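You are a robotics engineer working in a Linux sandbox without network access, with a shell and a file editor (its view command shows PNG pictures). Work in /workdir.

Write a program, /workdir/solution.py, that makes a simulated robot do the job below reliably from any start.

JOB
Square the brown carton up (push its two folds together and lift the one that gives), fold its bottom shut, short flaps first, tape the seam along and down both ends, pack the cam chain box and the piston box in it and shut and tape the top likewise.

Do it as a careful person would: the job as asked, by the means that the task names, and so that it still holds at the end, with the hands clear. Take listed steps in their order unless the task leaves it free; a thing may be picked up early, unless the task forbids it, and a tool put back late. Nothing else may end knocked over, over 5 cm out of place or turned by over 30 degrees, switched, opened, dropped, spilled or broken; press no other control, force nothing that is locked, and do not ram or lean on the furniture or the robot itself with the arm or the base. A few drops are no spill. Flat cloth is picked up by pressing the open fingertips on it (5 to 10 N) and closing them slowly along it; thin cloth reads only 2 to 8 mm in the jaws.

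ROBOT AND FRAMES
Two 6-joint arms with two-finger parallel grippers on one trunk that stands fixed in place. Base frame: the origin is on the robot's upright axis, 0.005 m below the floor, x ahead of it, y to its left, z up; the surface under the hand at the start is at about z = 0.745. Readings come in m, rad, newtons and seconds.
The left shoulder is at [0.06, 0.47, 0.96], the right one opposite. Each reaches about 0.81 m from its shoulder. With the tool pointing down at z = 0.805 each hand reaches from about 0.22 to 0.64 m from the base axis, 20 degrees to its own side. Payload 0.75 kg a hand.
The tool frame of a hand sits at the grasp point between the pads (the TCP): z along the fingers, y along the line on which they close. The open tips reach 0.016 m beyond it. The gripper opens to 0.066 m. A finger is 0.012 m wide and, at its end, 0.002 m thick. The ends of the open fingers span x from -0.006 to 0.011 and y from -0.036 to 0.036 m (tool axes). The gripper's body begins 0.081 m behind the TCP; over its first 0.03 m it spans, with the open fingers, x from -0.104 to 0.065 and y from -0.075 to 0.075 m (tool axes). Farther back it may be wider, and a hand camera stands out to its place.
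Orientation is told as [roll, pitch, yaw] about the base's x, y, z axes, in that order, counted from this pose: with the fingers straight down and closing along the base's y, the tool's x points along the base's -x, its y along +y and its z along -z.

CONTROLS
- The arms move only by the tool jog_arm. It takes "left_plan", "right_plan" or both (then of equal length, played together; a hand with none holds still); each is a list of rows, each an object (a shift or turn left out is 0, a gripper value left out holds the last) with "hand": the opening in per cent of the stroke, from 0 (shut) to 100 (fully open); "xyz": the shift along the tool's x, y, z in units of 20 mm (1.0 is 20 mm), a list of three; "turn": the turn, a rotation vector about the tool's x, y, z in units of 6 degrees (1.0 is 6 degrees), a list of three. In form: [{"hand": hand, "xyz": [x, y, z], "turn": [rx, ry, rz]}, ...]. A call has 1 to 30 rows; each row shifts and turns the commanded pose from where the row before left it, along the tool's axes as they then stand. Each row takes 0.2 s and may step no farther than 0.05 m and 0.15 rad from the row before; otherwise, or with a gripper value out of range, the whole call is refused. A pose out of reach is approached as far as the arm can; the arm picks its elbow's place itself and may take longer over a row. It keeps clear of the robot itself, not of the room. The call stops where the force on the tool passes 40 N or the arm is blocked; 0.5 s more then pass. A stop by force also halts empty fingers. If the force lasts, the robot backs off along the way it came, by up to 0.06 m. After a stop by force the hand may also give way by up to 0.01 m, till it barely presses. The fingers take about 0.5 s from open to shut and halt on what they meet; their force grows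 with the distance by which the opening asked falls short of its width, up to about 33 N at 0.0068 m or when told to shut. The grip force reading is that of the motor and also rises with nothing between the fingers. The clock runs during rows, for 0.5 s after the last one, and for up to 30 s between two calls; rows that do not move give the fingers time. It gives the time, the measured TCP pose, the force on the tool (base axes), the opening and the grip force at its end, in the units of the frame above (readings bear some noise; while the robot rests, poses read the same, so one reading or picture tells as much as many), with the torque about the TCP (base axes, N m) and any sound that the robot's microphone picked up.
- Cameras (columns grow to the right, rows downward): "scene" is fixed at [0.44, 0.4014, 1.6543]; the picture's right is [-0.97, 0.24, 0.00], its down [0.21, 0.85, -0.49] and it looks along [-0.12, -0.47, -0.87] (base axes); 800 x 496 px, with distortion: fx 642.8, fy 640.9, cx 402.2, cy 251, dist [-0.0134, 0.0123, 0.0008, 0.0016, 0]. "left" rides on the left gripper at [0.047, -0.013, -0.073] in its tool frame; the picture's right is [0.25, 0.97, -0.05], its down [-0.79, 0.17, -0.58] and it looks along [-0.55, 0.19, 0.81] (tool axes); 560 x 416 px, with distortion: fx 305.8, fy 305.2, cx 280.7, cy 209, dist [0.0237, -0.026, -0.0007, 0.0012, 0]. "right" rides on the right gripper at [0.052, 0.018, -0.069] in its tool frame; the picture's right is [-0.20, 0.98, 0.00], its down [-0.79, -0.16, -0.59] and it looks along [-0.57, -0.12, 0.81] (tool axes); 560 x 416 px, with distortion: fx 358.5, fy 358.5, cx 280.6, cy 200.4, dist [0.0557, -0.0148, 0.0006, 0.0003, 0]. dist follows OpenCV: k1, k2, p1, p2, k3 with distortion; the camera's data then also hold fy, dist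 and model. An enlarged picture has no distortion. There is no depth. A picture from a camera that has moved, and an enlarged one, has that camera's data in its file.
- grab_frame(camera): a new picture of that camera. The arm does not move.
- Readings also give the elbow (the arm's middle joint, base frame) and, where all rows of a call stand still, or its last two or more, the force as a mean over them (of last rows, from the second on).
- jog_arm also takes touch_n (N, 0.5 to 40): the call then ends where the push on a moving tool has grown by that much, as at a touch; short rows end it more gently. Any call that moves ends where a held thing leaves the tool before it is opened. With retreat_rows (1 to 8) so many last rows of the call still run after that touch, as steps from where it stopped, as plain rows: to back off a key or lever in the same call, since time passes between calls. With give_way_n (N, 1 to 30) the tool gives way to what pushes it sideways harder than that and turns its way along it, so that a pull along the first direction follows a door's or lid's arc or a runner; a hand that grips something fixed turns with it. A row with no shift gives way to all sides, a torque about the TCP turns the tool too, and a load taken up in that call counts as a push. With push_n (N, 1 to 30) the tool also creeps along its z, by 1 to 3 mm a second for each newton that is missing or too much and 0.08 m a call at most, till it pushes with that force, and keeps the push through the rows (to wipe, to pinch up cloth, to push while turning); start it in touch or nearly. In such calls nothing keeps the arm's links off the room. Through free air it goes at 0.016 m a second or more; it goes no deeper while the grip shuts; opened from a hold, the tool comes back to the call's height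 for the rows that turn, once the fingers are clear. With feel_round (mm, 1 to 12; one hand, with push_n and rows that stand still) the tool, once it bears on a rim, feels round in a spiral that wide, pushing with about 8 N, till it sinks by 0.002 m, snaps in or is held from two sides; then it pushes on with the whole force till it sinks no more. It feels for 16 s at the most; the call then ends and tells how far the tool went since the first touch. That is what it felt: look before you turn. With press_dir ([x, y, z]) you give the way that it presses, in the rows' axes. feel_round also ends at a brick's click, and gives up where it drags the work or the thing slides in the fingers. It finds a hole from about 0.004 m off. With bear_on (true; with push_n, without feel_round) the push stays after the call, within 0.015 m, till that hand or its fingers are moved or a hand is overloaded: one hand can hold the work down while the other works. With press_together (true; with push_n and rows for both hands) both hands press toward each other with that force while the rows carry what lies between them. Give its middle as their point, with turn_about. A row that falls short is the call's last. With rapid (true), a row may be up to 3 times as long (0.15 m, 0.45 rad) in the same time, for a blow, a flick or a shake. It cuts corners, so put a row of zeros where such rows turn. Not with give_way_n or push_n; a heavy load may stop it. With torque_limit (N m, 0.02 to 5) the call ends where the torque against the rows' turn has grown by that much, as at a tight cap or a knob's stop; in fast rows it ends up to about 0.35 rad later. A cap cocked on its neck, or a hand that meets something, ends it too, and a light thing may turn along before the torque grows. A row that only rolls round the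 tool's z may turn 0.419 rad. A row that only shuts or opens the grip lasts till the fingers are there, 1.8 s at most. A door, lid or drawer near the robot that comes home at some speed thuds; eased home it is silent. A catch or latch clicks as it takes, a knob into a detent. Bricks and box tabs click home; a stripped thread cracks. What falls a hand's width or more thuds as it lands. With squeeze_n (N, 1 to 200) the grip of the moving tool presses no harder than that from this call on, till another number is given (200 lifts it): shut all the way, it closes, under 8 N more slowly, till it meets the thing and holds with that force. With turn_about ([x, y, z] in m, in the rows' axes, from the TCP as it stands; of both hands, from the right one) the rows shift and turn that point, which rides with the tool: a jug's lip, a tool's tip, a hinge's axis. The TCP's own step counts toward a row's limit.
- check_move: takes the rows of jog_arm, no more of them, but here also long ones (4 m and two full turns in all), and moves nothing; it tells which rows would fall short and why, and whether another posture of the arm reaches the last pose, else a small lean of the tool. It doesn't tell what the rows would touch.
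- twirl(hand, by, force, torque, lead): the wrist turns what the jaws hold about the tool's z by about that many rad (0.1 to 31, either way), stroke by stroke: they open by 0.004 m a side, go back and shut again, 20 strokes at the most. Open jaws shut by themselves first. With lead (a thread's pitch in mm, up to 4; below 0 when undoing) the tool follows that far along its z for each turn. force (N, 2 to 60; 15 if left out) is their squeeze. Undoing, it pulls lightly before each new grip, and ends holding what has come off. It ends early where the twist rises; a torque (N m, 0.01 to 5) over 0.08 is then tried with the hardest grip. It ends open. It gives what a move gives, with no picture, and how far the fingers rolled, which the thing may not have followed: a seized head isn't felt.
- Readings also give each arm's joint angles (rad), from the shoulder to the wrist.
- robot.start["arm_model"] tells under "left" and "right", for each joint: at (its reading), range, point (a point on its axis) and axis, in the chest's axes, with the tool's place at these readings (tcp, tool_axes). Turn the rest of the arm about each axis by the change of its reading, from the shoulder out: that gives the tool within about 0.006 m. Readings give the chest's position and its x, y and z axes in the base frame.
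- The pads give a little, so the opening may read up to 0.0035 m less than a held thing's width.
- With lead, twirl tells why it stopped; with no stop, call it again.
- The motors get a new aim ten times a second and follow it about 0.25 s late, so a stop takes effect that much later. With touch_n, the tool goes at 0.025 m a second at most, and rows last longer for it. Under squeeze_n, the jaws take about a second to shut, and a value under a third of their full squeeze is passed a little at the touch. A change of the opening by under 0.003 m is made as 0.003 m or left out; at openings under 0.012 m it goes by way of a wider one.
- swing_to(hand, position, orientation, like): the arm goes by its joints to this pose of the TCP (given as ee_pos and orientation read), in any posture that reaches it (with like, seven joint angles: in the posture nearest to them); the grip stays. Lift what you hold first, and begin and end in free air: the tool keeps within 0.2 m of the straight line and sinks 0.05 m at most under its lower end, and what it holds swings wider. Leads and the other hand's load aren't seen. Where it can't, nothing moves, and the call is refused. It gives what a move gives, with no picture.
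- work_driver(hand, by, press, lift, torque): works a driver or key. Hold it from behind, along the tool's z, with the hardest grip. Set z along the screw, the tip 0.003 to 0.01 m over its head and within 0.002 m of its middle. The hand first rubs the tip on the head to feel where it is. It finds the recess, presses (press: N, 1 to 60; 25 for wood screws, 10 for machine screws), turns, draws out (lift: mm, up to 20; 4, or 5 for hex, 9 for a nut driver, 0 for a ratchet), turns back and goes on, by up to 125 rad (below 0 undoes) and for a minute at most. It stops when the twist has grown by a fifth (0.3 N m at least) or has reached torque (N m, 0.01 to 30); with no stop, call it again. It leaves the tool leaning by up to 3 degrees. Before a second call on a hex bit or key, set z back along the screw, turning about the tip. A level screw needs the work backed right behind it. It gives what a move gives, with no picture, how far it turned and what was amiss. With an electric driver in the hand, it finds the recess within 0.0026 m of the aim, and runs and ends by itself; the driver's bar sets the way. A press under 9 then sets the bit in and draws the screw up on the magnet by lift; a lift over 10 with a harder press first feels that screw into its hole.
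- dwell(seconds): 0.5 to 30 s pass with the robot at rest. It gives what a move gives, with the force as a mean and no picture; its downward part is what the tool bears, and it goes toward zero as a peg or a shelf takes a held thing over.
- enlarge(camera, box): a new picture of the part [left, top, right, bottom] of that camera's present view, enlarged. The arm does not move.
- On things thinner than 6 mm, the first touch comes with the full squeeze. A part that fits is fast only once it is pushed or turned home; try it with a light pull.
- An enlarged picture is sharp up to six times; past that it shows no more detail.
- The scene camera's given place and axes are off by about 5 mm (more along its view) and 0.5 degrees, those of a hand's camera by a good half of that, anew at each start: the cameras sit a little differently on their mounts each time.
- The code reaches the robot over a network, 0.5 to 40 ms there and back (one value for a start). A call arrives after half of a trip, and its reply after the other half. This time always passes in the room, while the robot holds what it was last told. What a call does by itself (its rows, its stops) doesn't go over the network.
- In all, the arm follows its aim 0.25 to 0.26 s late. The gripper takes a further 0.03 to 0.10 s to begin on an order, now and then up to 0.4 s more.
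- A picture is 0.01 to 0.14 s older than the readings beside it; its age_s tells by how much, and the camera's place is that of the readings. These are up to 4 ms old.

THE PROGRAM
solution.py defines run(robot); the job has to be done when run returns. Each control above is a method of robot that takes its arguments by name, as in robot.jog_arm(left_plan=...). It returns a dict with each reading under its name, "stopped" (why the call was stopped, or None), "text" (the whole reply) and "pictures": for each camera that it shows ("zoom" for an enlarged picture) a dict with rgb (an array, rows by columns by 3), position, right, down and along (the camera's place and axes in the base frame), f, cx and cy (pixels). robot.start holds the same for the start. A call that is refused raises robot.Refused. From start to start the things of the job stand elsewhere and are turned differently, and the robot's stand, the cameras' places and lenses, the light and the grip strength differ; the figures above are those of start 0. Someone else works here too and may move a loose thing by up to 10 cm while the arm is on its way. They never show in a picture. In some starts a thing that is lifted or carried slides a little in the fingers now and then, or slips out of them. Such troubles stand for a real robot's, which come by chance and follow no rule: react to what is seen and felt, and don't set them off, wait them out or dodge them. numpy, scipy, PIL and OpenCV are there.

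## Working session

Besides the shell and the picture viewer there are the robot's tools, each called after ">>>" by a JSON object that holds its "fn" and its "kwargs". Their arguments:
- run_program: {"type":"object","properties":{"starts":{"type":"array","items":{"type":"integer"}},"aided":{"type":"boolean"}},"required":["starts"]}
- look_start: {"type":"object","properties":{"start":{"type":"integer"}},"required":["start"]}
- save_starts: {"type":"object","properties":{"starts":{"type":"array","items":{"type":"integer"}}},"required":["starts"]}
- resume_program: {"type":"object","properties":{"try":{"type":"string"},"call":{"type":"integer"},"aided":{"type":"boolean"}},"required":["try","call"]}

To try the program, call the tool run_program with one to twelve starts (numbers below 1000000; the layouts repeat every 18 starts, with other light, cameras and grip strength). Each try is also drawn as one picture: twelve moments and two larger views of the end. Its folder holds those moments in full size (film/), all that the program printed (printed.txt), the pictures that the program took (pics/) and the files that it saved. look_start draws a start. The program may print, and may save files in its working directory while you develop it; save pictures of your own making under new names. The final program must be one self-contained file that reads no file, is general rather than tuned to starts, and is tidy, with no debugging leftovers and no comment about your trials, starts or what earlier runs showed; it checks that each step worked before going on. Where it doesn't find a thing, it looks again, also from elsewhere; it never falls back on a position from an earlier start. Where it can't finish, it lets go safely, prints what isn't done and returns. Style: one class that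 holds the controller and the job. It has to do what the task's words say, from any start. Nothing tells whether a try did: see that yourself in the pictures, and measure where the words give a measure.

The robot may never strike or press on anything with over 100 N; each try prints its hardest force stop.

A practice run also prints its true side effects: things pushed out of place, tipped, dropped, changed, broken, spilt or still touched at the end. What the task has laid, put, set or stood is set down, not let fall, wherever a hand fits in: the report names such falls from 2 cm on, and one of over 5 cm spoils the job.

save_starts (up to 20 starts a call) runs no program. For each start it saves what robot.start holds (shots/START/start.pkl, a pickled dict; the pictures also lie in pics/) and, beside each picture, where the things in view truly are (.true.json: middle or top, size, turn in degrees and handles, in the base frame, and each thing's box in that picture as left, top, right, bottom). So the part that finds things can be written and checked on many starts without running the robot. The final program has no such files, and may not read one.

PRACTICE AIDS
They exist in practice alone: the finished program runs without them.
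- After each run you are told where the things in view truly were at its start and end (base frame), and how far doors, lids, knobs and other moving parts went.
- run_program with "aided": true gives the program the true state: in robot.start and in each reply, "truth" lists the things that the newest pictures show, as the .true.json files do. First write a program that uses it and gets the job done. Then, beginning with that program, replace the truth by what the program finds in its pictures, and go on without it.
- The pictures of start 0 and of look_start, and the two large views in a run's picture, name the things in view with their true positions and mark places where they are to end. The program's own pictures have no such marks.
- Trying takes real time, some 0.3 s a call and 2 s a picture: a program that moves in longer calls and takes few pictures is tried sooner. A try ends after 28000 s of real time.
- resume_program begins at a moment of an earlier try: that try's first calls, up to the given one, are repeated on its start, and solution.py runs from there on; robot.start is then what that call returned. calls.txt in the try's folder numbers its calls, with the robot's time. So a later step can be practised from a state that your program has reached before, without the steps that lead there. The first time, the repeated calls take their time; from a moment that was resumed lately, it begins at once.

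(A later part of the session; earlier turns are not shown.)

```bash
cd /workdir && cat parts/20_vision.py
```

```text
    # ------------------------------------------------------------------------------ finding things
    def among_others(self, name, shape):
        """A thing's shape together with the blocks that may hide it."""
        return shape[0], shape[1] + [self.blocks[other] for other in ("deck", "carton", "leaflet", *BOXES) if other in self.blocks and other != name]

    def match(self, name, views, model, seeds, spread, reach, step, count=2):
        """Gives the values near the seeds with which the shape model(values) fits the views best, and how well."""

        def shape(values):
            return self.among_others(name, model(values))

        found = [refine(views, shape, values, spread) for values in sweep(views, shape, seeds, reach, step, count)]
        fits = [agreement(views, shape(values)) for values in found]
        return (found[np.argmax(fits)], max(fits)) if found else (None, 0)

    def carton_pose(self, middle, yaw, corner):
        if self.posture == "lying":
            return vec(*middle[:2], self.table + CARD + SHORT_WALL / 2 * np.sin(corner * DEG)), rot(Z * yaw) @ rot(X * 90 * DEG)
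        return vec(*middle[:2], self.table + MIDDLE_HEIGHT[self.posture]), rot(Z * yaw)

    def carton_model(self, values):
        """The carton's shape from x, y, its heading, the angle between its walls and those of its upper flaps."""
        return placed(carton_shape(values[3], (values[4:], self.folds[1])), self.carton_pose(values, *values[2:4]))

    def carton_values(self):
        return vec(*self.middle[:2], heading(self.u), self.corner, *self.folds[0])

    def place_carton(self, middle, u, posture=None):
        """Notes where the carton is and how much room it takes."""
        self.u, self.v, self.posture = u, np.cross(Z, u), posture or self.posture
        self.middle, axes = self.carton_pose(middle, heading(u), self.corner)[0], rot(Z * heading(u))
        points = self.carton_model(self.carton_values())[0].reshape(-1, 3) @ axes
        self.blocks["carton"] = axes @ (points.max(0) + points.min(0)) / 2, axes, np.ptp(points, axis=0) / 2

    def spot_carton(self, views, wide=False):
        """Looks for the carton round where it should be, or all over the table. Gives its values and how well they fit."""
        flat, shut = self.corner < 5, self.folds[:, 0] > 85
        seeds = [self.carton_values() + vec(0, 0, turn * DEG, shear, 0, 0, 0, 0) for turn in (range(-49, 50, 7) if wide else (-7, 0, 7))
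                 for shear in ((0,) if flat or shut.any() else (-12, 0, 12))]
        spread = vec(0.006, 0.006, 0.04, 3 * (not flat), *vec(4, 6, 4, 6) * (not flat and not shut[0]))
        return self.match("carton", views, self.carton_model, seeds, spread, *((0.225, 0.015, 4) if wide else (0.11, 0.01, 3)))

    def note_carton(self, views, wide=False, others=()):
        """Notes where the views show the carton, in the state that it should have or in one of the others.

        A state is a posture, the angle between the walls and the folds. Gives how well the best one fits.
        """
        before, results = (self.posture, self.corner, self.folds), []
        if self.folds[0, ::2].max() > 30 and self.posture not in self.taped:  # long flaps spring back
            others = [(*before[:2], np.array([(fold, self.folds[0, 1], fold, self.folds[0, 3]), self.folds[1]])) for fold in (15, 50, 70, 90)]
        for self.posture, self.corner, self.folds in (before, *others):
            results.append((*self.spot_carton(views, wide), self.posture, self.folds[1]))
        values, fit, posture, far_folds = max(results, key=lambda result: result[1])
        self.posture, self.corner, self.folds = before
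        if fit > FOUND:
            self.corner, self.folds = values[3], np.array([values[4:], far_folds])
            self.place_carton(values, rot(Z * values[2]) @ X, posture)
        return fit

    def candidates(self, name, views, colour, height, wide):
        """Where a thing of this colour may be: round where it should be, or anywhere."""
        spots = colour_spots(views, colour, self.table + height)
        return spots[:6] if wide else spots[norm(level(spots - self.blocks[name][0])) < 0.16][:3]

    def note_gun(self, views, wide=False):
        def pose(values):  # of the gun, from the place of its roll and its heading
            rotation = rot(Z * values[2])
            return vec(*values[:2], self.table + GUN_HALF[2]) - rotation @ ROLL, rotation

        seeds = [vec(x, y, yaw * DEG) for x, y, _ in self.candidates("gun", views, "red", 0.05, wide) for yaw in range(0, 360, 10)]
        if "gun" in self.blocks:
            roll, rotation = composed(self.blocks["gun"], (ROLL, np.eye(3)))
            seeds.append(vec(*roll[:2], heading(rotation[:, 0])))
        values, fit = self.match("gun", views, lambda values: placed(gun_shape(), pose(values)), seeds, (0.005, 0.005, 0.06), 0.024, 0.008, 8)
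        if fit > FOUND:
            self.blocks["gun"] = *pose(values), GUN_HALF
        return fit

    def note_box(self, name, views, wide=False):
        (size, colour), cube = BOXES[name], box_shape(np.ones(3))[0]

        def block(values):  # from x, y, the heading, which of its sizes is the height, and its scale
            upright = round(values[3])
            half = vec(*np.delete(size, upright), size[upright]) * values[4] / 2
            return vec(*values[:2], self.table + half[2]), rot(Z * values[2]), half

        def model(values):
            middle, rotation, half = block(values)
            return placed((cube * half, [(*ORIGIN, half)]), (middle, rotation))

        spots = self.candidates(name, views, colour, size[2], wide)
        spots = spots[block_distance(np.c_[spots, np.zeros(len(spots))], self.blocks["gun"]) > 0.005]
        seeds = [vec(x, y, yaw * DEG, upright, 1) for x, y, _ in spots for yaw in range(0, 180, 12) for upright in range(3)]
        if name in self.blocks:
            middle, rotation, half = self.blocks[name]
            seeds.append(vec(*middle[:2], heading(rotation[:, 0]), (half > half[2]).sum(), 1))
        values, fit = self.match(name, views, model, seeds, (0.003, 0.003, 0.08, 0, 0.015), 0.025, 0.005, 8)
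        if fit > FOUND:
            self.blocks[name] = block(values)
        return fit

    def note_leaflet(self, views, points):
        """Finds the face of the leaflet that stands behind the carton, starting from the points seen on it."""
        high = points[(points[:, 2] > self.table + 0.1) & (abs(points[:, 1]) < 0.6)]

        def pose(values):
            rotation = rot(Z * values[2]) @ rot(Y * LEAFLET_LEAN * DEG)
            return vec(*values[:2], self.table + LEAFLET_HALF[2] * rotation[2, 2]), rotation

        seeds = [vec(*np.median(high, 0)[:2], yaw * DEG) for yaw in range(-48, 49, 6)]
        values, fit = self.match("leaflet", views, lambda values: placed(box_shape(LEAFLET_HALF), pose(values)), seeds,
                                 (0.008, 0.008, 0.04), 0.09, 0.015)
        if fit > FOUND:
            self.blocks["leaflet"] = *composed(pose(values), (0.019 * X, np.eye(3))), LEAFLET_HALF + 0.019 * X
        return fit

    def level_table(self, views):
        """Measures the table's height and slope from the flat carton, and tilts the base frame till it is level."""
        pose, shape = self.carton_pose(self.middle, heading(self.u), self.corner), carton_shape(self.corner, self.folds)
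        change = np.zeros(6)
        for spread in (0.01, 0.003):
            change = refine(views, lambda change: placed(shape, nudged(pose, change)), change, np.repeat((spread, 2 * spread), 3))
        middle, rotation = nudged(pose, change)
        tilt = rot(np.cross(rotation[:, 1], Z))
        levelling = middle - tilt @ middle, tilt
        self.base = {hand: composed(levelling, self.base[hand]) for hand in HANDS}
        self.mount["scene"] = composed(levelling, self.mount["scene"])
        for view in views:
            view.eye, view.axes = composed(levelling, (view.eye, view.axes))
        self.table += middle[2] - pose[0][2]
        self.place_carton(middle, unit(level(rotation[:, 0])))

    def note(self, name, views, wide=False, others=()):
        """Notes where the views show a thing, and tells whether they do."""
        if name == "carton":
            return self.note_carton(views, wide, others) > FOUND
        return (self.note_gun(views, wide) if name == "gun" else self.note_box(name, views, wide)) > FOUND

    def views_of(self, name):
        """Views of the place where a thing should be."""
        middle, _, half = self.blocks[name]
        if name == "carton":
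            eyes = {hand: middle - 0.25 * SIDE[hand] * self.u - 0.07 * self.v + 0.32 * Z for hand in HANDS}
        else:
            hand = "right" if name == "gun" else "left"
            eyes = {hand: middle + 0.08 * unit(level(SHOULDER[hand] - middle)) + (0.22 + 0.7 * half[0]) * Z}
        return [view for hand, eye in eyes.items() for view in self.look(hand, eye, middle)] + [self.snap("scene")]

    def find(self, name, others=(), hands=HANDS):
        """Looks for a thing where it should be; failing that, round that place and then all over the table."""
        for again in (False, True, True):
            views = self.views_of(name)
            if len(views) > 1 and self.note(name, views, others=others):
                return views
            for hand in hands * again:
                self.rest(hand)
            for hand in hands * again:
                views += self.overview(hand)
                self.rest(hand)
            self.note(name, views, True, others)
        raise RuntimeError(f"the {name} is not to be seen")

    def shape_of(self, name):
        if name == "carton":
            return self.carton_model(self.carton_values())
        return placed(gun_shape() if name == "gun" else box_shape(self.blocks[name][2]), self.blocks[name])

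    def has_moved(self, name, views):
        shape = self.among_others(name, self.shape_of(name))

        def model(shift):
            return placed(shape, (vec(*shift, 0), np.eye(3)))

        here = agreement(views, model(refine(views, model, np.zeros(2), (0.001, 0.001))))
        shift, fit = self.match(name, views, model, [np.zeros(2)], (0.003, 0.003), 0.11, 0.005)
        return here < 0.6 * FOUND or norm(shift) > 0.008 and fit > here + 0.1

    def confirm(self, name, hands):
        """Makes sure, with the hands about to touch it, that a thing is still where it was."""
        if self.has_moved(name, [self.snap(camera) for camera in (*hands, "scene")]):
            raise RuntimeError(f"the {name} is no longer where it was")

    def note_grip(self, views):
        """Notes how the views show the gun to lie in the jaws, and gives how well that fits."""
        tool, grip = self.pose("right"), composed(self.gun_in_hand, (GUN_GRIP, np.eye(3)))

        def in_hand(change):
            return composed(nudged(grip, change), (-GUN_GRIP, np.eye(3)))

        def shape(change):
            return self.among_others("gun", placed(gun_shape(), composed(tool, in_hand(change))))

        spread, best, best_fit = vec(0.004, 0.002, 0.003, 0.06, 0.06, 0.06), None, 0
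        for swerve, pry in sorted(itertools.product((0, -10, 10, -20, 20), (0, -10, 10)), key=norm):
            change = refine(views, shape, vec(0, 0, 0, 0, swerve * DEG, pry * DEG), spread)
            change = refine(views, shape, change, spread / 2)
            fit = agreement(views, shape(change))
            if fit > best_fit + 0.02:
                best, best_fit = change, fit
            if best_fit > 0.8:
                break
        if best_fit > FOUND:
            self.gun_in_hand = in_hand(best)
        return best_fit

    def find_grip(self):
        """Looks at the gun in the hand, where it may turn and slide."""
        if self.opening("right") < 0.01:
            raise RuntimeError("the gun has slipped out of the hand")
        own = self.snap("right")  # sees the handle from close by, and right between the fingers
        own.near, own.clear = 0.15, cv2.erode(own.filled // 255, np.ones((7, 7)), borderValue=0)
        self.note_grip([own, self.snap("left"), self.close_up(composed(self.pose("right"), self.gun_in_hand)[0], 0.19)])

    def tape_shows(self, views):
        """For places along the seam and down both ends: how much more orange or shiny than the card beside them they are."""
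        places = [(along, 0) for along in np.linspace(-0.11, 0.11, 12)] + [(end, down) for end in (-HALF_LENGTH, HALF_LENGTH) for down in (0.013, 0.028)]
        contrasts = []
        for along, down in places:
            out = np.sign(along) * self.u if down else Z
            points = self.middle + along * self.u + (HALF_HEIGHT - down) * Z + np.outer((-0.006, 0.006, -0.045, 0.045), self.v)
            seen = []
            for view in views:
                pixels = project(view, points)[0]
                if unit(view.eye - points[0]) @ out > 0.25 and lookup(view.clear, pixels).all():
                    colours = np.log(lookup(cv2.blur(view.rgb, (3, 3)), pixels) + 12.0)
                    red, _, blue = (colours[:2] - colours[2:].mean(0)).T
                    seen.append((red + abs(blue)).min())
            contrasts.append(max(seen, default=np.nan))
        return vec(*contrasts)

    def map_table(self, views):
        """Notes the points to the left of the carton at which the views show anything but bare table."""
        grid = np.stack(np.meshgrid(np.arange(0.15, 0.75, 0.01), np.arange(0, 0.75, 0.01), [self.table], indexing="ij"), -1)[:, :, 0]
        loose = [(middle, axes, half + 0.015) for middle, axes, half in (self.blocks[name] for name in ("carton", *BOXES))]
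        bare = seen = 0
        for view in views:
            pixels = project(view, grid)[0]
            covered, clear = hidden(view.eye, grid.reshape(-1, 3), loose).reshape(grid.shape[:2]), lookup(view.clear, pixels) > 0
            colour = np.log(lookup(cv2.blur(view.rgb, (5, 5)), pixels) + 12.0) @ np.array([[1, 0, 0], [-1, 1, 0.4], [0, -1, 0]])
            sample = colour[clear & ~covered & (norm(level(grid) - vec(0.45, 0.15, 0)) < 0.15)]
            if len(sample) > 100:
                bare, seen = bare + (clear & (covered | (norm(colour - np.median(sample, 0)) < 0.17))), seen + clear
        self.taken = grid[cv2.medianBlur(np.uint8(bare <= 0.4 * seen), 3) > 0]

    def survey(self):
        """Looks over the table in many postures, keeping well above all on it. Calibrates and finds the things."""
        self.blocks = {"deck": DECK, "table": (vec(0.6, 0, 0.75), np.eye(3), vec(0.5, 1.2, 0.1)),
                       "background": (vec(0.82, -0.2, 0.85), np.eye(3), vec(0.29, 0.45, 0.18))}
        self.anchor()
        self.rest("right")
        above, aslant = [], []
        for hand in HANDS:
            above += self.overview(hand)
            for *eye, roll, wrist in SURVEY[hand]:
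                aslant += self.look(hand, vec(*eye), vec(0.66, -0.15, 0.84), (roll - 15, roll, roll + 15), wrist)
            self.rest(hand)
        above.append(self.snap("scene"))
        self.take_stock(above, aslant)
        self.anchor()

    def take_stock(self, above, aslant):
        points = self.calibrate(above + aslant)
        self.table = 0.74
        self.place_carton(vec(0.42, -0.22, 0), -Y, "lying")
        rough = self.spot_carton(above, wide=True)[0]
        self.place_carton(rough, rot(Z * rough[2]) @ X)
        self.level_table(above + aslant)
        for name in ("carton", "gun", *BOXES):
            if not self.note(name, above, wide=name != "carton"):
                raise RuntimeError(f"the {name} is not to be seen")
        if self.note_leaflet(aslant, points) > 0.7 * FOUND:
            del self.blocks["background"]
        self.map_table(above)
        self.blocks["table"] = vec(0.6, 0, self.table - 0.05), np.eye(3), vec(0.5, 1.2, 0.05)
        self.blocks["left clutter"] = vec(0.7, 0.8, self.table), np.eye(3), vec(0.4, 0.4, 0.1)
        self.blocks["right clutter"] = vec(0.7, -1.05, self.table), np.eye(3), vec(0.4, 0.4, 0.08)
        self.gun_home = self.blocks["gun"]
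        for self.bench_x in np.linspace(*BENCH_X[::-1], 12):  # as far from the deck as the leaflet allows
            share = np.interp(self.bench_x, BENCH_X, (0, 1))
            outermost = np.array([vec(0.222, -0.313, 0.109, 0) + share * vec(0.073, -0.057, 0.095, 0), (0.152, 0.125, 0, 0), (0.152, -0.125, 0, 0)])
            if block_distance(outermost + vec(self.bench_x, 0, self.table, 0.025), self.blocks.get("leaflet") or self.blocks["background"]).min() > 0:
                break
```

```bash
cd /workdir && sed -n 1,290p parts/30_job.py
```

```text
    # ------------------------------------------------------------------------------ the boxes
    def box_grasp(self, block, leans):
        """The left hand's way down to a box, leaning along it by the first of these angles that reaches, or None."""
        middle, rotation, half = block
        tcp = level(middle) + (self.table + half[2] + 0.009) * Z
        outward = rotation[:, 0] * np.sign(rotation[:, 0] @ (tcp - SHOULDER["left"]))
        for lean, along in itertools.product(leans, (outward, -outward)):
            grasp = tcp, frame(toward(-Z, along, lean), -along)
            way = [shifted(grasp, -0.09 * grasp[1][:, 2]), grasp]
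            if self.entries("left", way):
                return way
        return None

    def pick_box(self, name, leans):
        self.find(name)
        way = self.box_grasp(self.blocks[name], leans)
        if way is None:
            raise RuntimeError(f"the {name} is out of reach")
        self.travel("left", way, grip=100)
        half = self.blocks[name][2]
        self.move_to("left", shifted(way[1], (half[2] + 0.014) * way[1][1][:, 2] / way[1][1][2, 2]))
        self.confirm(name, ["left"])
        self.ease_down("left", way[1])
        self.grip("left", 0, squeeze=10)
        if abs(self.opening("left") - 2 * half[1]) > 0.008:
            self.grip("left", 100)
            raise RuntimeError(f"the fingers missed the {name}")
        self.carried["left"] = name, self.blocks.pop(name), way
        self.held["left"] = np.array([[x, 0, 0.009, norm(half[1:])] for x in (-0.03, 0, 0.03)])
        self.move_to("left", way[0])
        return half

    def release(self, hand, block=None):
        """Opens the fingers; what they held is now at this block, or else about where it was taken."""
        name, origin, _ = self.carried.pop(hand)
        self.blocks[name], self.held[hand], self.load[hand] = block or origin, np.zeros((0, 4)), (0, np.zeros(3))
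        self.grip(hand, 100)

    def is_aside(self, block):
        """Whether a box is out of the room that the carton and the hands need."""
        middle, rotation, half = block
        ends = np.array([[*middle + side * (half[0] - half[1]) * rotation[:, 0], 1.2 * half[1]] for side in (-1, 1)])
        rooms = [(self.open_place(), np.eye(3), vec(0.5, 0.23, 1)), (vec(self.bench_x - 0.015, 0, 0), np.eye(3), vec(0.08, 0.39, 1))]
        return all(block_distance(ends, room).min() > 0 for room in rooms) and self.box_grasp(block, (18,)) is not None

    def parking(self, name):
        """The block where a box has the most room when it is set aside."""
        half, options = self.blocks[name][2], []
        near = [self.blocks[other] for other in ("carton", *BOXES) if other != name]
        points = np.vstack([self.taken, *[placed(box_shape(block[2]), block)[0][:, 0] for block in near]])
        for x, y in itertools.product(np.arange(0.37, 0.63, 0.015), np.arange(0.18, 0.6, 0.015)):
            middle = vec(x, y, self.table + half[2])
            for turn in (-40, 0, 40):
                block = middle, rot(Z * (heading(middle - SHOULDER["left"]) + turn * DEG)), half + vec(0, 0.015, 0)
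                room = block_distance(np.c_[points, np.zeros(len(points))], block).min()
                options.append((min(room, 0.035) - 0.02 * norm(middle - self.blocks[name][0]), block))
        for _, (middle, rotation, _) in sorted(options, key=lambda option: -option[0]):
            if self.is_aside((middle, rotation, half + 0.008)):
                return middle, rotation, half
        raise RuntimeError(f"there is no room for the {name}")

    def park_box(self, name):
        middle, rotation, _ = self.parking(name)
        half = self.pick_box(name, (18, 30, 42))
        lean = np.arccos(-self.aim("left")[1][2, 2]) / DEG
        down = level(middle) + (self.table + half[2] + 0.009) * Z, frame(toward(-Z, rotation[:, 0], lean), -rotation[:, 0])
        self.travel("left", [shifted(down, 0.1 * Z), down])
        self.move_to("left", down, step=0.012)
        self.release("left", (down[0] - 0.009 * Z, rotation, half))
        self.move_by("left", 0.1 * Z)

    def is_over_carton(self, point):
        return (abs((point - self.middle) @ np.c_[self.u, self.v]) < (HALF_LENGTH, HALF_WIDTH)).all()

    def is_packed(self, name):
        views = self.look("left", self.middle - 0.1 * self.u + 0.36 * Z, self.middle) or self.views_of("carton")
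        return any(map(self.is_over_carton, colour_spots(views, BOXES[name][1], self.table + 2 * self.blocks[name][2][2])))

    def lay_in(self, name, lean):
        """Lays a box along one side of the carton's floor, clear of where the short flaps swing.

        The gripper's body is nearly as wide as the carton, so it stays in the middle and the hand leans.
        """
        self.rest("right")
        half = self.pick_box(name, (18,))
        rotation = rot(lean * DEG * self.u) @ frame(toward(-Z, self.u, 18), -self.u)
        height = 0.008 + (half[2] + 0.009) * np.cos(lean * DEG) + half[1] * abs(np.sin(lean * DEG))
        down = level(self.middle) + 0.0955 * (rotation[:, 2] @ self.v) * self.v + (self.table + height) * Z, rotation
        way = [(down[0] + 0.21 * Z - 0.02 * self.u, rot(-22 * DEG * self.v) @ rotation), shifted(down, 0.06 * Z - 0.005 * self.u), down]
        self.travel("left", way)
        self.confirm("carton", HANDS)
        self.move_to("left", *way[1:], step=0.01)
        self.release("left")
        self.move_to("left", *way[1::-1], step=0.012)
        self.find("carton")

    def pack(self, name, lean):
        if not self.is_packed(name):
            self.lay_in(name, lean)
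            if not self.is_packed(name):
                raise RuntimeError(f"the {name} is not in the carton")
        self.packed.add(name)
        del self.blocks[name]

    # ------------------------------------------------------------------------------ squaring up
    def open_place(self):
        """Where the flat carton is opened: both hands reach its folds there, and the gun is not in their way."""
        middle, rotation, half = self.gun_home
        return vec(self.bench_x, np.clip(middle[1] + abs(rotation[1]) @ half + 0.36, -0.075, -0.01), 0)

    def floor(self):
        """The middle of the wall that the lying carton rests on."""
        return level(self.middle) - SHORT_WALL / 2 * np.cos(self.corner * DEG) * self.u + self.table * Z

    def drag_flat(self):
        """Slides the flat carton under both hands' fingertips to where both can reach its folds."""
        target = self.open_place() + self.middle[2] * Z
        turn = wrap(-90 * DEG - heading(self.u))
        presses = {"left": -0.18 * self.u - 0.04 * self.v, "right": 0.085 * self.u + 0.006 * Z}
        ways = {}
        for hand, press in presses.items():
            points = [self.middle + (target - self.middle) * t + rot(Z * turn * t * t) @ press for t in np.linspace(0, 1, 7)]
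            points = [points[0] + 0.07 * Z, *points, points[-1] + 0.07 * Z]
            outward = unit(level(points[0] - SHOULDER[hand]))
            for lean in (15, 30, 45, 55):
                ways[hand] = [tip_at(point, frame(toward(-Z, outward, lean), -outward)) for point in points]
                if self.entries(hand, ways[hand]):
                    break
            self.travel(hand, ways[hand], grip=0)
        self.confirm("carton", HANDS)
        self.move({hand: way[1:2] for hand, way in ways.items()}, step=0.008)
        self.press_down(HANDS, 0.004)
        deeper = {hand: self.aim(hand)[0] - ways[hand][1][0] for hand in HANDS}
        self.move({hand: [shifted(pose, deeper[hand]) for pose in ways[hand][2:]] for hand in HANDS}, step=0.008)
        self.place_carton(target, -Y)
        self.find("carton")

    def open_folds(self):
        """Pushes the two folds together and lifts the right one along its arc till the walls stand upright."""
        floor, u, v, start = self.floor(), self.u, self.v, self.corner
        rotation = {hand: frame(toward(-Z, SIDE[hand] * u, 45), -v) for hand in HANDS}
        raised = dict.fromkeys(HANDS, 0)  # by how much a hand must aim higher to meet its fold

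        def at_fold(hand, push, angle=start, height=0):
            diagonal = LONG_WALL * u + SHORT_WALL * toward(u, Z, angle)
            point = push * u + 0.004 * Z if hand == "left" else diagonal - push * unit(diagonal) + 0.005 * Z
            return tip_at(floor - LONG_WALL / 2 * u + point + (height + raised[hand]) * Z, rotation[hand])

        for hand in HANDS:
            self.travel(hand, [at_fold(hand, -0.022, height=0.07), at_fold(hand, -0.022, 2), at_fold(hand, 0.01, 90)], grip=0)
        self.confirm("carton", HANDS)
        self.move({hand: [at_fold(hand, -0.022)] for hand in HANDS}, step=0.008)
        if start < 5:  # the folds are only a few millimetres high, so each hand feels for the table first
            self.press_down(HANDS, 0.003)
            wanted = {hand: self.tip(hand)[2] + {"left": 0.003, "right": 0.009}[hand] for hand in HANDS}
            raised = {hand: self.tip(hand)[2] - self.table - 0.0015 for hand in HANDS}
            for push in (-0.022, -0.016, -0.01, -0.005):
                self.move({hand: [at_fold(hand, push)] for hand in HANDS}, step=0.003)
                raised = {hand: raised[hand] + 0.6 * (wanted[hand] - self.tip(hand)[2]) for hand in HANDS}
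        self.move({"left": [at_fold("left", 0.005)], "right": [at_fold("right", 0)]}, step=0.004)
        push = 0.006
        for angle in start + vec(0, 0, 1, 2, 3, 5, 8, 12, 18, 28):  # pushes hard, but short of the arms' force stop
            self.move_to("right", at_fold("right", push, angle), step=0.004)
            spare = 28 - max(map(self.force, HANDS))
            push = min(push + np.clip(spare / 2000, -0.004, 0.005), np.interp(angle, (10, 30), (0.028, 0.015)))
        self.move_to("right", *[at_fold("right", 0.01, angle) for angle in np.linspace(start + 28, 90, 5)[1:]], step=0.008)
        self.corner = 90
        self.place_carton(floor, u)

    def set_creases(self):
        """Leans the walls well past upright, so that they do not spring back flat."""
        floor, u, v = self.floor(), self.u, self.v

        def on_top(angle, press):
            return tip_at(floor - 0.06 * u + SHORT_WALL * toward(u, Z, angle) + (0.007 - press) * Z, frame(toward(-Z, u, 37), -v))

        self.move_by("left", 0.05 * Z - 0.04 * u)
        self.travel("left", [on_top(94, -0.04), on_top(94, 0), on_top(130, 0)])
        self.move_to("left", on_top(94, 0.005), step=0.008)
        self.move_by("right", -0.06 * self.aim("right")[1][:, 2], step=0.01)
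        self.move_to("left", *[on_top(angle, 0.004) for angle in (105, 115, 123, 130)], step=0.008)
        self.dwell(3)
        self.move_to("left", *[on_top(angle, 0.003) for angle in (123, 115, 105, 92)], step=0.008)
        self.move_by("left", 0.05 * Z, step=0.008)
        self.corner = 97

    def square_up(self):
        self.open_folds()
        self.set_creases()
        self.find("carton")

    # ------------------------------------------------------------------------------ turning the carton
    def work_place(self):
        """Where the carton is shut, and its heading: askew, so that each hand has a side and an end to itself."""
        return vec(self.bench_x, np.interp(self.bench_x, BENCH_X, (-0.088, -0.072)), 0), np.interp(self.bench_x, BENCH_X, (-50.5, -47)) * DEG

    def turn_place(self):
        return vec(self.bench_x + 0.015, 0, 0), -90 * DEG

    def is_at(self, place, yaw, slack):
        return norm(level(self.middle - place)) < slack and abs(wrap(heading(self.u) - yaw)) * HALF_LENGTH < slack

    def clamp_and_move(self, clamp, stations, force):
        """Takes the carton's ends between the open hands, which squares it, goes through the stations and lets go.

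        clamp(hand, station) gives the pose in which the hand touches its end and the way that it presses.
        """
        ways = {}
        for hand in ("right", "left"):
            touches = [clamp(hand, station) for station in stations]
            (first, inward), (last, back) = touches[0], touches[-1]
            ways[hand] = [shifted(first, 0.03 * Z - 0.035 * inward), shifted(first, -0.02 * inward), first,
                          *[pressing(self.base[hand], pose, force * direction) for pose, direction in touches],
                          last, shifted(last, -0.012 * back), shifted(last, 0.045 * Z - 0.035 * back)]
            self.travel(hand, ways[hand], grip=100)
        self.confirm("carton", HANDS)
        self.move({hand: way[1:4] for hand, way in ways.items()}, step=0.005)
        self.move({hand: way[4:-3] for hand, way in ways.items()}, step=0.008, turn=0.08)
        self.move({hand: way[-3:] for hand, way in ways.items()}, step=0.006)

    def shift_carton(self, place, yaw):
        """Slides the carton to this place and heading, with two opposite corners caught between the open fingers."""

        def clamp(hand, station):
            share, lift = station
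            axes = rot(Z * (heading(self.u) + share * wrap(yaw - heading(self.u))))
            inward, aside = SIDE[hand] * axes[:, 0], SIDE[hand] * axes[:, 1]
            corner = self.middle + share * level(place - self.middle) - HALF_LENGTH * inward + HALF_WIDTH * aside
            rotation = frame(toward(toward(inward, aside, -25), -Z, 36), -Z)
            return tip_at(corner + 0.011 * inward - 0.028 * aside + (0.03 + lift) * Z, rotation), toward(inward, aside, -25)

        self.clamp_and_move(clamp, [(0, 0), *[(share, 0.006) for share in np.linspace(0, 1, 7)], (1, 0)], force=4)
        self.place_carton(place, rot(Z * yaw) @ X)
        self.find("carton")

    def quarter_turn(self, posture):
        """Rolls the carton about its length between the open hands: what faced the robot comes to face up."""
        rolls = (0, 90) if posture == "lying" else (-90, 0)  # the hands are level when the carton stands
        held = {"bottom up": vec(0, 0, 0.008), "lying": vec(0, -0.008, -0.01), "top up": vec(0, -0.028, 0.008)}[posture]
        place, yaw = self.turn_place()
        end = place + (self.table + MIDDLE_HEIGHT[posture]) * Z

        def clamp(hand, station):
            share, lifted = station
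            axes = rot(Z * (heading(self.u) + share * wrap(yaw - heading(self.u))))
            point = self.middle + share * (end - self.middle) + axes @ rot(-X * share * 90 * DEG) @ held
            point = level(point) + (self.table + 0.2) * Z if lifted else point
            inward, roll = SIDE[hand] * axes[:, 0], np.interp(share, (0, 1), rolls)
            return tip_at(point - inward * HALF_LENGTH, rot(-axes[:, 0] * roll * DEG) @ frame(toward(inward, -Z, 6), -Z)), inward

        self.clamp_and_move(clamp, [(0, False), *[(share, True) for share in np.linspace(0, 1, 10)], (1, False)], force=8)
        before = self.posture, self.corner, self.folds
        self.corner, self.folds = 90, self.folds[::-1] if posture == "lying" else self.folds
        self.place_carton(end, rot(Z * yaw) @ X, posture)
        self.find("carton", others=[before])

    # ------------------------------------------------------------------------------ flaps
    def on_flap(self, inward, hinge, angle, radius, rotation):
        """The pose with the fingertips on the outside of a flap that is folded by this angle."""
        return tip_at(self.middle + hinge + radius * toward(Z, inward, angle) + 0.003 * toward(-inward, Z, angle), rotation)

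    def on_lid(self, along, across, height, rotation):
        return tip_at(self.middle + along * self.u + across * self.v + (HALF_HEIGHT + height) * Z, rotation)

    def fold_short_flaps(self):
        """Folds both at once, so that the pushes cancel, and far past level, since card springs back."""

        def push(hand, angle, radius=0.05):
            inward = SIDE[hand] * self.u
            rotation = frame(toward(inward, -Z, np.interp(angle, (0, 150), (60, 78))), -self.u)
            return self.on_flap(inward, 0.047 * Z - 0.1215 * inward, angle, radius, rotation)

        ways = {hand: [push(hand, -30, 0.06)] + [push(hand, angle) for angle in np.linspace(0, 150, 12)] for hand in HANDS}
        for hand in HANDS:
            self.travel(hand, ways[hand], grip=100)
        self.confirm("carton", HANDS)
        self.move(ways, step=0.007)
        self.dwell(25)
        self.move({hand: way[-2:5:-1] + [shifted(way[6], 0.07 * Z), shifted(way[6], 0.1 * Z + 0.06 * level(SHOULDER[hand] - self.middle))]
                   for hand, way in ways.items()}, step=0.01)
        before = self.posture, self.corner, self.folds.copy()
        self.folds[0, 1::2] = 88
        self.find("carton", others=[before])

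    def fold_long_flaps(self):
        """Folds both at once and leaves the left hand holding them down, a finger on each."""
        u, v = self.u, self.v
        rotation = {"left": frame(0.45 * u - 0.5 * v - 0.75 * Z, -Z), "right": frame(toward(v, -Z, 38), -Z)}
        along = {"left": -0.01, "right": 0.005}
        ways = {hand: [self.on_flap(-SIDE[hand] * v, 0.05 * Z + SIDE[hand] * 0.087 * v + along[hand] * u, angle, 0.06, rotation[hand])
```

```bash
cd /workdir && sed -n 290,560p parts/30_job.py
```

```text
        ways = {hand: [self.on_flap(-SIDE[hand] * v, 0.05 * Z + SIDE[hand] * 0.087 * v + along[hand] * u, angle, 0.06, rotation[hand])
                       for angle in (-35, *np.linspace(-10, 91, 8))] for hand in HANDS}
        self.travel("left", ways["left"], grip=0)
        self.travel("right", ways["right"], grip=100)
        self.confirm("carton", HANDS)
        self.move(ways, step=0.007)
        self.dwell(25)
        astride = frame(toward(-Z, toward(u, -v, 25), 45), -Z)
        self.move_to("left", *ways["left"][-2:3:-1], step=0.01)
        self.move_to("left", self.on_lid(-0.085, 0.04, 0.09, astride))
        self.move_to("left", self.on_lid(-0.085, 0.015, 0.075, astride), grip=100, step=0.005)
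        self.move_to("left", self.on_lid(-0.085, 0, 0.03, astride), self.on_lid(-0.085, 0, -0.018, astride), step=0.006)
        self.move_by("right", 0.05 * Z - 0.03 * v + 0.02 * u)
        self.folds[0] = 90
        self.place_carton(self.middle, u)
        views = self.look("right", self.middle + 0.2 * u - 0.16 * v + 0.3 * Z, self.middle) + [self.snap("left"), self.snap("scene")]
        if not self.note("carton", views) or self.folds[0, ::2].min() < 80:
            raise RuntimeError("the long flaps are not down")

    # ------------------------------------------------------------------------------ tape
    def gun_rotation(self, ahead, lean):
        """The hand's rotation with the gun nose down, its handle leaning so many degrees ahead."""
        return frame(np.cross(Z, ahead), toward(-Z, -ahead, lean)) @ self.gun_in_hand[1].T

    def gun_way(self, block):
        """The hand's way from the lying gun's handle till it stands on its nose; lifted level it would turn in the jaws."""
        middle, axes, _ = block
        tcp = middle + axes @ GUN_GRIP
        aside = unit(level(tcp - SHOULDER["right"])) * (8 * DEG + self.offset["right"][3])  # spares the forearm's stop
        grasp = tcp, rot(aside) @ axes @ GUN_IN_TOOL
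        inside = (rot(Y * (aside @ axes[:, 1])) @ GUN_IN_TOOL).T
        self.gun_in_hand = -inside @ GUN_GRIP, inside
        toe = inside @ (GUN_TOE - GUN_GRIP)
        pivot = level(tcp + grasp[1] @ toe) + (self.table + 0.002) * Z
        upright = pivot, self.gun_rotation(rot(Z * 130 * DEG) @ unit(level(pivot - SHOULDER["right"])), 35)
        return [grasp] + [(pivot - rotation @ toe, rotation) for _, rotation in between(grasp, upright, 10)]

    def take_gun(self):
        self.find("gun", hands=("right",))
        way = self.gun_way(self.blocks["gun"])
        inside = self.gun_in_hand[1]
        self.travel("right", [shifted(way[0], 0.08 * Z), *way], grip=80, wrist=-1)
        self.move_to("right", shifted(way[0], 0.043 * Z))
        self.confirm("gun", ["right"])
        self.ease_down("right", way[0])
        self.grip("right", 0)
        if abs(self.opening("right") - 2 * HANDLE_HALF[1]) > 0.005:
            self.grip("right", 100)
            raise RuntimeError("the fingers missed the gun's handle")
        self.carried["right"] = "gun", self.blocks.pop("gun"), way
        self.move_to("right", *way[1:])
        self.load["right"] = 0.26, inside @ (0.02 * X - GUN_GRIP)
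        cover = [(ROLL, 0.06), (ROLLER, 0.03), (vec(0.09, -0.03, 0), 0.035), (GUN_GRIP - 0.05 * X, 0.025), (GUN_GRIP - 0.09 * X, 0.025)]
        self.held["right"] = np.array([[*inside @ (place - GUN_GRIP), radius] for place, radius in cover])
        self.move_by("right", 0.08 * Z)

    def put_gun_back(self):
        way = self.carried["right"][2][::-1]
        self.travel("right", [shifted(way[0], 0.08 * Z), *way], wrist=-1)
        self.move_to("right", way[0], step=0.01)
        self.load["right"] = 0, np.zeros(3)
        self.move_to("right", *way[1:])
        self.release("right")
        self.move_by("right", 0.08 * Z)

    def rolling(self, along, down, facing, lean, force=0, gap=0):
        """The pose with the gun's roller pressing with this force on the carton's outline along the seam.

        The point lies so far along u from the middle and down from the lid. The surface there faces so many
        degrees from up toward -u, the way that the gun goes.
        """
        normal = toward(Z, -self.u, facing)
        roller = self.middle + along * self.u + (HALF_HEIGHT - down) * Z + (ROLLER_RADIUS + gap) * normal
        rotation = self.gun_rotation(-self.u, lean)
        if facing > 0:  # the arm is at its longest here, and must not stretch more if the gun has swerved in the jaws
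            rotation = rotation @ rot(-Y * 0.6 * max(self.gun_in_hand[1][2, 0], 0))
        if facing == 90 and lean > 50:  # low down, the gun is banked to lift the gripper clear of the deck
            rotation = rot(-self.u * np.interp(self.middle[2], (0.783, 0.82), (11, 0)) * DEG) @ rotation
        point = self.gun_in_hand[0] + self.gun_in_hand[1] @ ROLLER
        return pressing(self.base["right"], (roller - rotation @ point, rotation), -force * normal, point)

    def stick(self, along, down, facing, lean, force):
        """Dabs the roller on, ever harder, till the tape is heard to stick. Gives the force that it took.

        On the ends the dab slants downward, since friction then helps the grip.
        """
        sunk, slant = (0.005, 0.006) if facing else (0, 0)
        for push in np.arange(force, 8, 0.5):
            self.sounds = ""
            self.move_to("right", self.rolling(along, down - sunk - slant, facing, lean, gap=0.006),
                         self.rolling(along, down - sunk, facing, lean, push), step=0.004, turn=0.03)
            self.find_grip()
            position, rotation = self.pose("right")
            roller = position + rotation @ (self.gun_in_hand[0] + self.gun_in_hand[1] @ ROLLER)
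            if facing:
                self.move_to("right", self.rolling(along, down - sunk, facing, lean, gap=0.008), step=0.006)
                sunk += 0.6 * (self.middle[2] + HALF_HEIGHT - roller[2] - down)
            if "rip" in self.sounds:
                return push
        raise RuntimeError("the tape does not stick")

    def roll_on(self, *places):
        """Rolls the tape on along the lid; it is heard with every 2 cm."""
        for along in places:
            self.sounds = ""
            self.move_to("right", self.rolling(along, 0, 0, 8, 5), step=0.004)
            if "rip" not in self.sounds:
                self.stick(along, 0, 0, 8, 5.5)

    def tape_seam(self):
        """Runs the tape up the far end, along the seam and down the near end, and cuts it there."""
        u, v, end, rolling = self.u, self.v, HALF_LENGTH, self.rolling
        # On the ends the gun lies as flat as the room allows: the grip can then press it hardest.
        far, near = np.interp(self.bench_x, BENCH_X, (-40, -56)), np.interp(self.middle[2], (0.783, 0.83), (64, 73))
        self.travel("right", [rolling(end, 0, -60, -30, gap=0.04), rolling(end, 0.04, -90, far, gap=0.012), rolling(0, 0, 0, 0),
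                              rolling(-end, 0.04, 90, near, gap=0.012)], wrist=-1)
        self.find_grip()
        self.move_to("right", rolling(end, 0.025, -90, far, gap=0.015), step=0.012)
        self.stick(end, 0.015, -90, far, self.stick(end, 0.043, -90, far, 3))
        self.move_to("right", rolling(end, 0, -55, -28, gap=0.012), rolling(end, 0, -20, 0, gap=0.014), step=0.008)
        self.find_grip()
        self.stick(end - 0.012, 0, 0, 8, 5)
        self.roll_on(0.078, 0.044, 0.012)
        beside = frame(0.55 * u - 0.55 * v - 0.63 * Z, -Z)
        self.move_by("left", 0.05 * Z)
        self.move_to("left", shifted(self.aim("left"), 0.11 * v - 0.02 * u), self.on_lid(-0.04, 0.12, 0.035, beside), grip=0)
        self.roll_on(-0.022, -0.055)
        self.move_to("left", self.on_lid(0.04, 0.066, 0.025, beside))
        self.move_to("left", self.on_lid(0.04, 0.066, -0.018, beside), step=0.006)
        self.roll_on(-0.085, 0.009 - end)
        self.move_to("right", rolling(0.01 - end, 0, 0, 10, gap=0.006), rolling(-end, 0, 30, 35, gap=0.014),
                     rolling(-end, 0, 60, near - 4, gap=0.014), step=0.008)
        self.find_grip()
        self.stick(-end, 0.043, 90, near, self.stick(-end, 0.015, 90, near, 3))
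        self.move_to("right", rolling(-end, 0.03, 90, 42, gap=0.008), step=0.008, turn=0.05)
        for lean in range(39, 23, -3):
            self.find_grip()
            self.move_to("right", rolling(-end, 0.038, 90, lean, 3), step=0.004, turn=0.03)
            if "snap" in self.sounds:
                break
        self.move_to("right", rolling(-end, 0.035, 90, lean, gap=0.025), rolling(-end, 0, 70, 30, gap=0.06), step=0.008)
        self.move_by("left", 0.05 * Z)

    def shut_and_tape(self):
        self.fold_long_flaps()
        self.take_gun()
        self.tape_seam()
        self.put_gun_back()
        if (self.tape_shows(self.find("carton")) < 0.1).any():
            raise RuntimeError("the tape does not run all along the seam and down both ends")
        self.taped.add(self.posture)
        self.folds[0] = 90
        self.place_carton(self.middle, self.u)

    # ------------------------------------------------------------------------------ the job
    def stages(self):
        """The job's stages in their order, each a list of steps: its preparations and last its aim.

        A step is what it is called, whether it is done, and what does it.
        """
        def placing(place, slack):
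            return "placing the carton", lambda: self.is_at(*place(), slack), lambda: self.shift_carton(*place())

        def turning(what, posture):
            return what, lambda: self.posture == posture, lambda: self.quarter_turn(posture)

        def parking(name):
            return f"setting the {name} aside", lambda: self.is_aside(self.blocks[name]), lambda: self.park_box(name)

        def packing(name, lean):
            yield f"fetching the {name}", lambda: self.box_grasp(self.blocks[name], (18,)), lambda: self.park_box(name)
            yield f"packing the {name}", lambda: name in self.packed, lambda: self.pack(name, lean)

        def folding(side):
            return f"folding the {side}'s short flaps", lambda: self.folds[0, 1::2].min() > 82, self.fold_short_flaps

        def taping(side):
            return f"shutting and taping the {side}", lambda: side + " up" in self.taped, self.shut_and_tape

        flat = "placing the flat carton", lambda: self.corner > 5 or self.is_at(self.open_place(), -90 * DEG, 0.02), self.drag_flat
        return [[("finding the things", lambda: self.bench_x is not None, self.survey)],
                [parking("piston box")],
                [parking("cam chain box")],
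                [flat, ("squaring the carton up", lambda: self.corner > 70, self.square_up)],
                [turning("standing it bottom up", "bottom up")],
                [folding("bottom")],
                [folding("bottom"), placing(self.work_place, 0.012), taping("bottom")],
                [placing(self.turn_place, 0.025), turning("laying it on its side", "lying")],
                [turning("standing it top up", "top up")],
                [placing(self.work_place, 0.009), *packing("cam chain box", 20)],
                [placing(self.work_place, 0.015), *packing("piston box", -16)],
                [folding("top")],
                [folding("top"), placing(self.work_place, 0.015), taping("top")]]

    def withdraw(self, hand):
        """Backs the hand off the carton or whatever else it is close to."""
        position, rotation = self.aim(hand)
        inside = self.posture != "lying" and self.is_over_carton(position)
        back = 0.04 * Z if inside else 0.02 * unit(level(position - self.middle)) if hand in self.carried else -0.035 * rotation[:, 2]
        for shift in (back, *[0.04 * Z] * 5):
            balls = self.arm_balls(hand, self.goal[hand])
            if min(block_distance(balls, block).min() for block in self.blocks.values()) > 0.02 or not self.attempt(self.move_by, hand, shift):
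                return

    def set_down(self, hand):
        """Puts what the hand holds back where it was taken."""
        name, _, way = self.carried[hand]
        if self.opening(hand) < 0.01:
            self.release(hand)
        elif name == "gun":
            self.put_gun_back()
        else:
            self.travel(hand, way)
            self.move_to(hand, way[1], step=0.012)
            self.release(hand)
            self.move_to(hand, way[0])

    def clear_hands(self):
        """Leaves the hands empty and out of the way."""
        self.dwell(1)
        self.anchor()
        if self.middle is not None:
            self.withdraw("right")
            self.withdraw("left")
        for hand in ("left", "right") * 2:
            if hand not in self.carried or self.attempt(self.set_down, hand):
                self.attempt(self.rest, hand)

    def attempt(self, action, *arguments):
        """Runs an action and tells whether it went through."""
        try:
            action(*arguments)
        except (RuntimeError, self.robot.Refused) as trouble:
            print(f"Trouble: {trouble}.")
            return False
        return True

    def work_through(self, steps):
        """Does a stage, starting again from what is seen after any trouble. Tells whether its aim was reached."""
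        tries, reached = [0] * len(steps), steps[-1][1]
        while not reached() and tries[-1] < TRIES:
            due = next(k for k, (_, done, _) in enumerate(steps) if tries[k] < TRIES and not done())
            tries[due] += 1
            if not self.attempt(steps[due][2]):
                self.clear_hands()
                if self.bench_x is not None:
                    self.attempt(self.find, "carton")
        return reached()

    def run(self):
        left_over = [steps[-1][0] for steps in itertools.dropwhile(self.work_through, self.stages())]
        self.clear_hands()
        print("Not done: " + "; ".join(left_over) + "." if left_over else "The carton is packed and taped.")


def run(robot):
    CartonPacker(robot).run()
```

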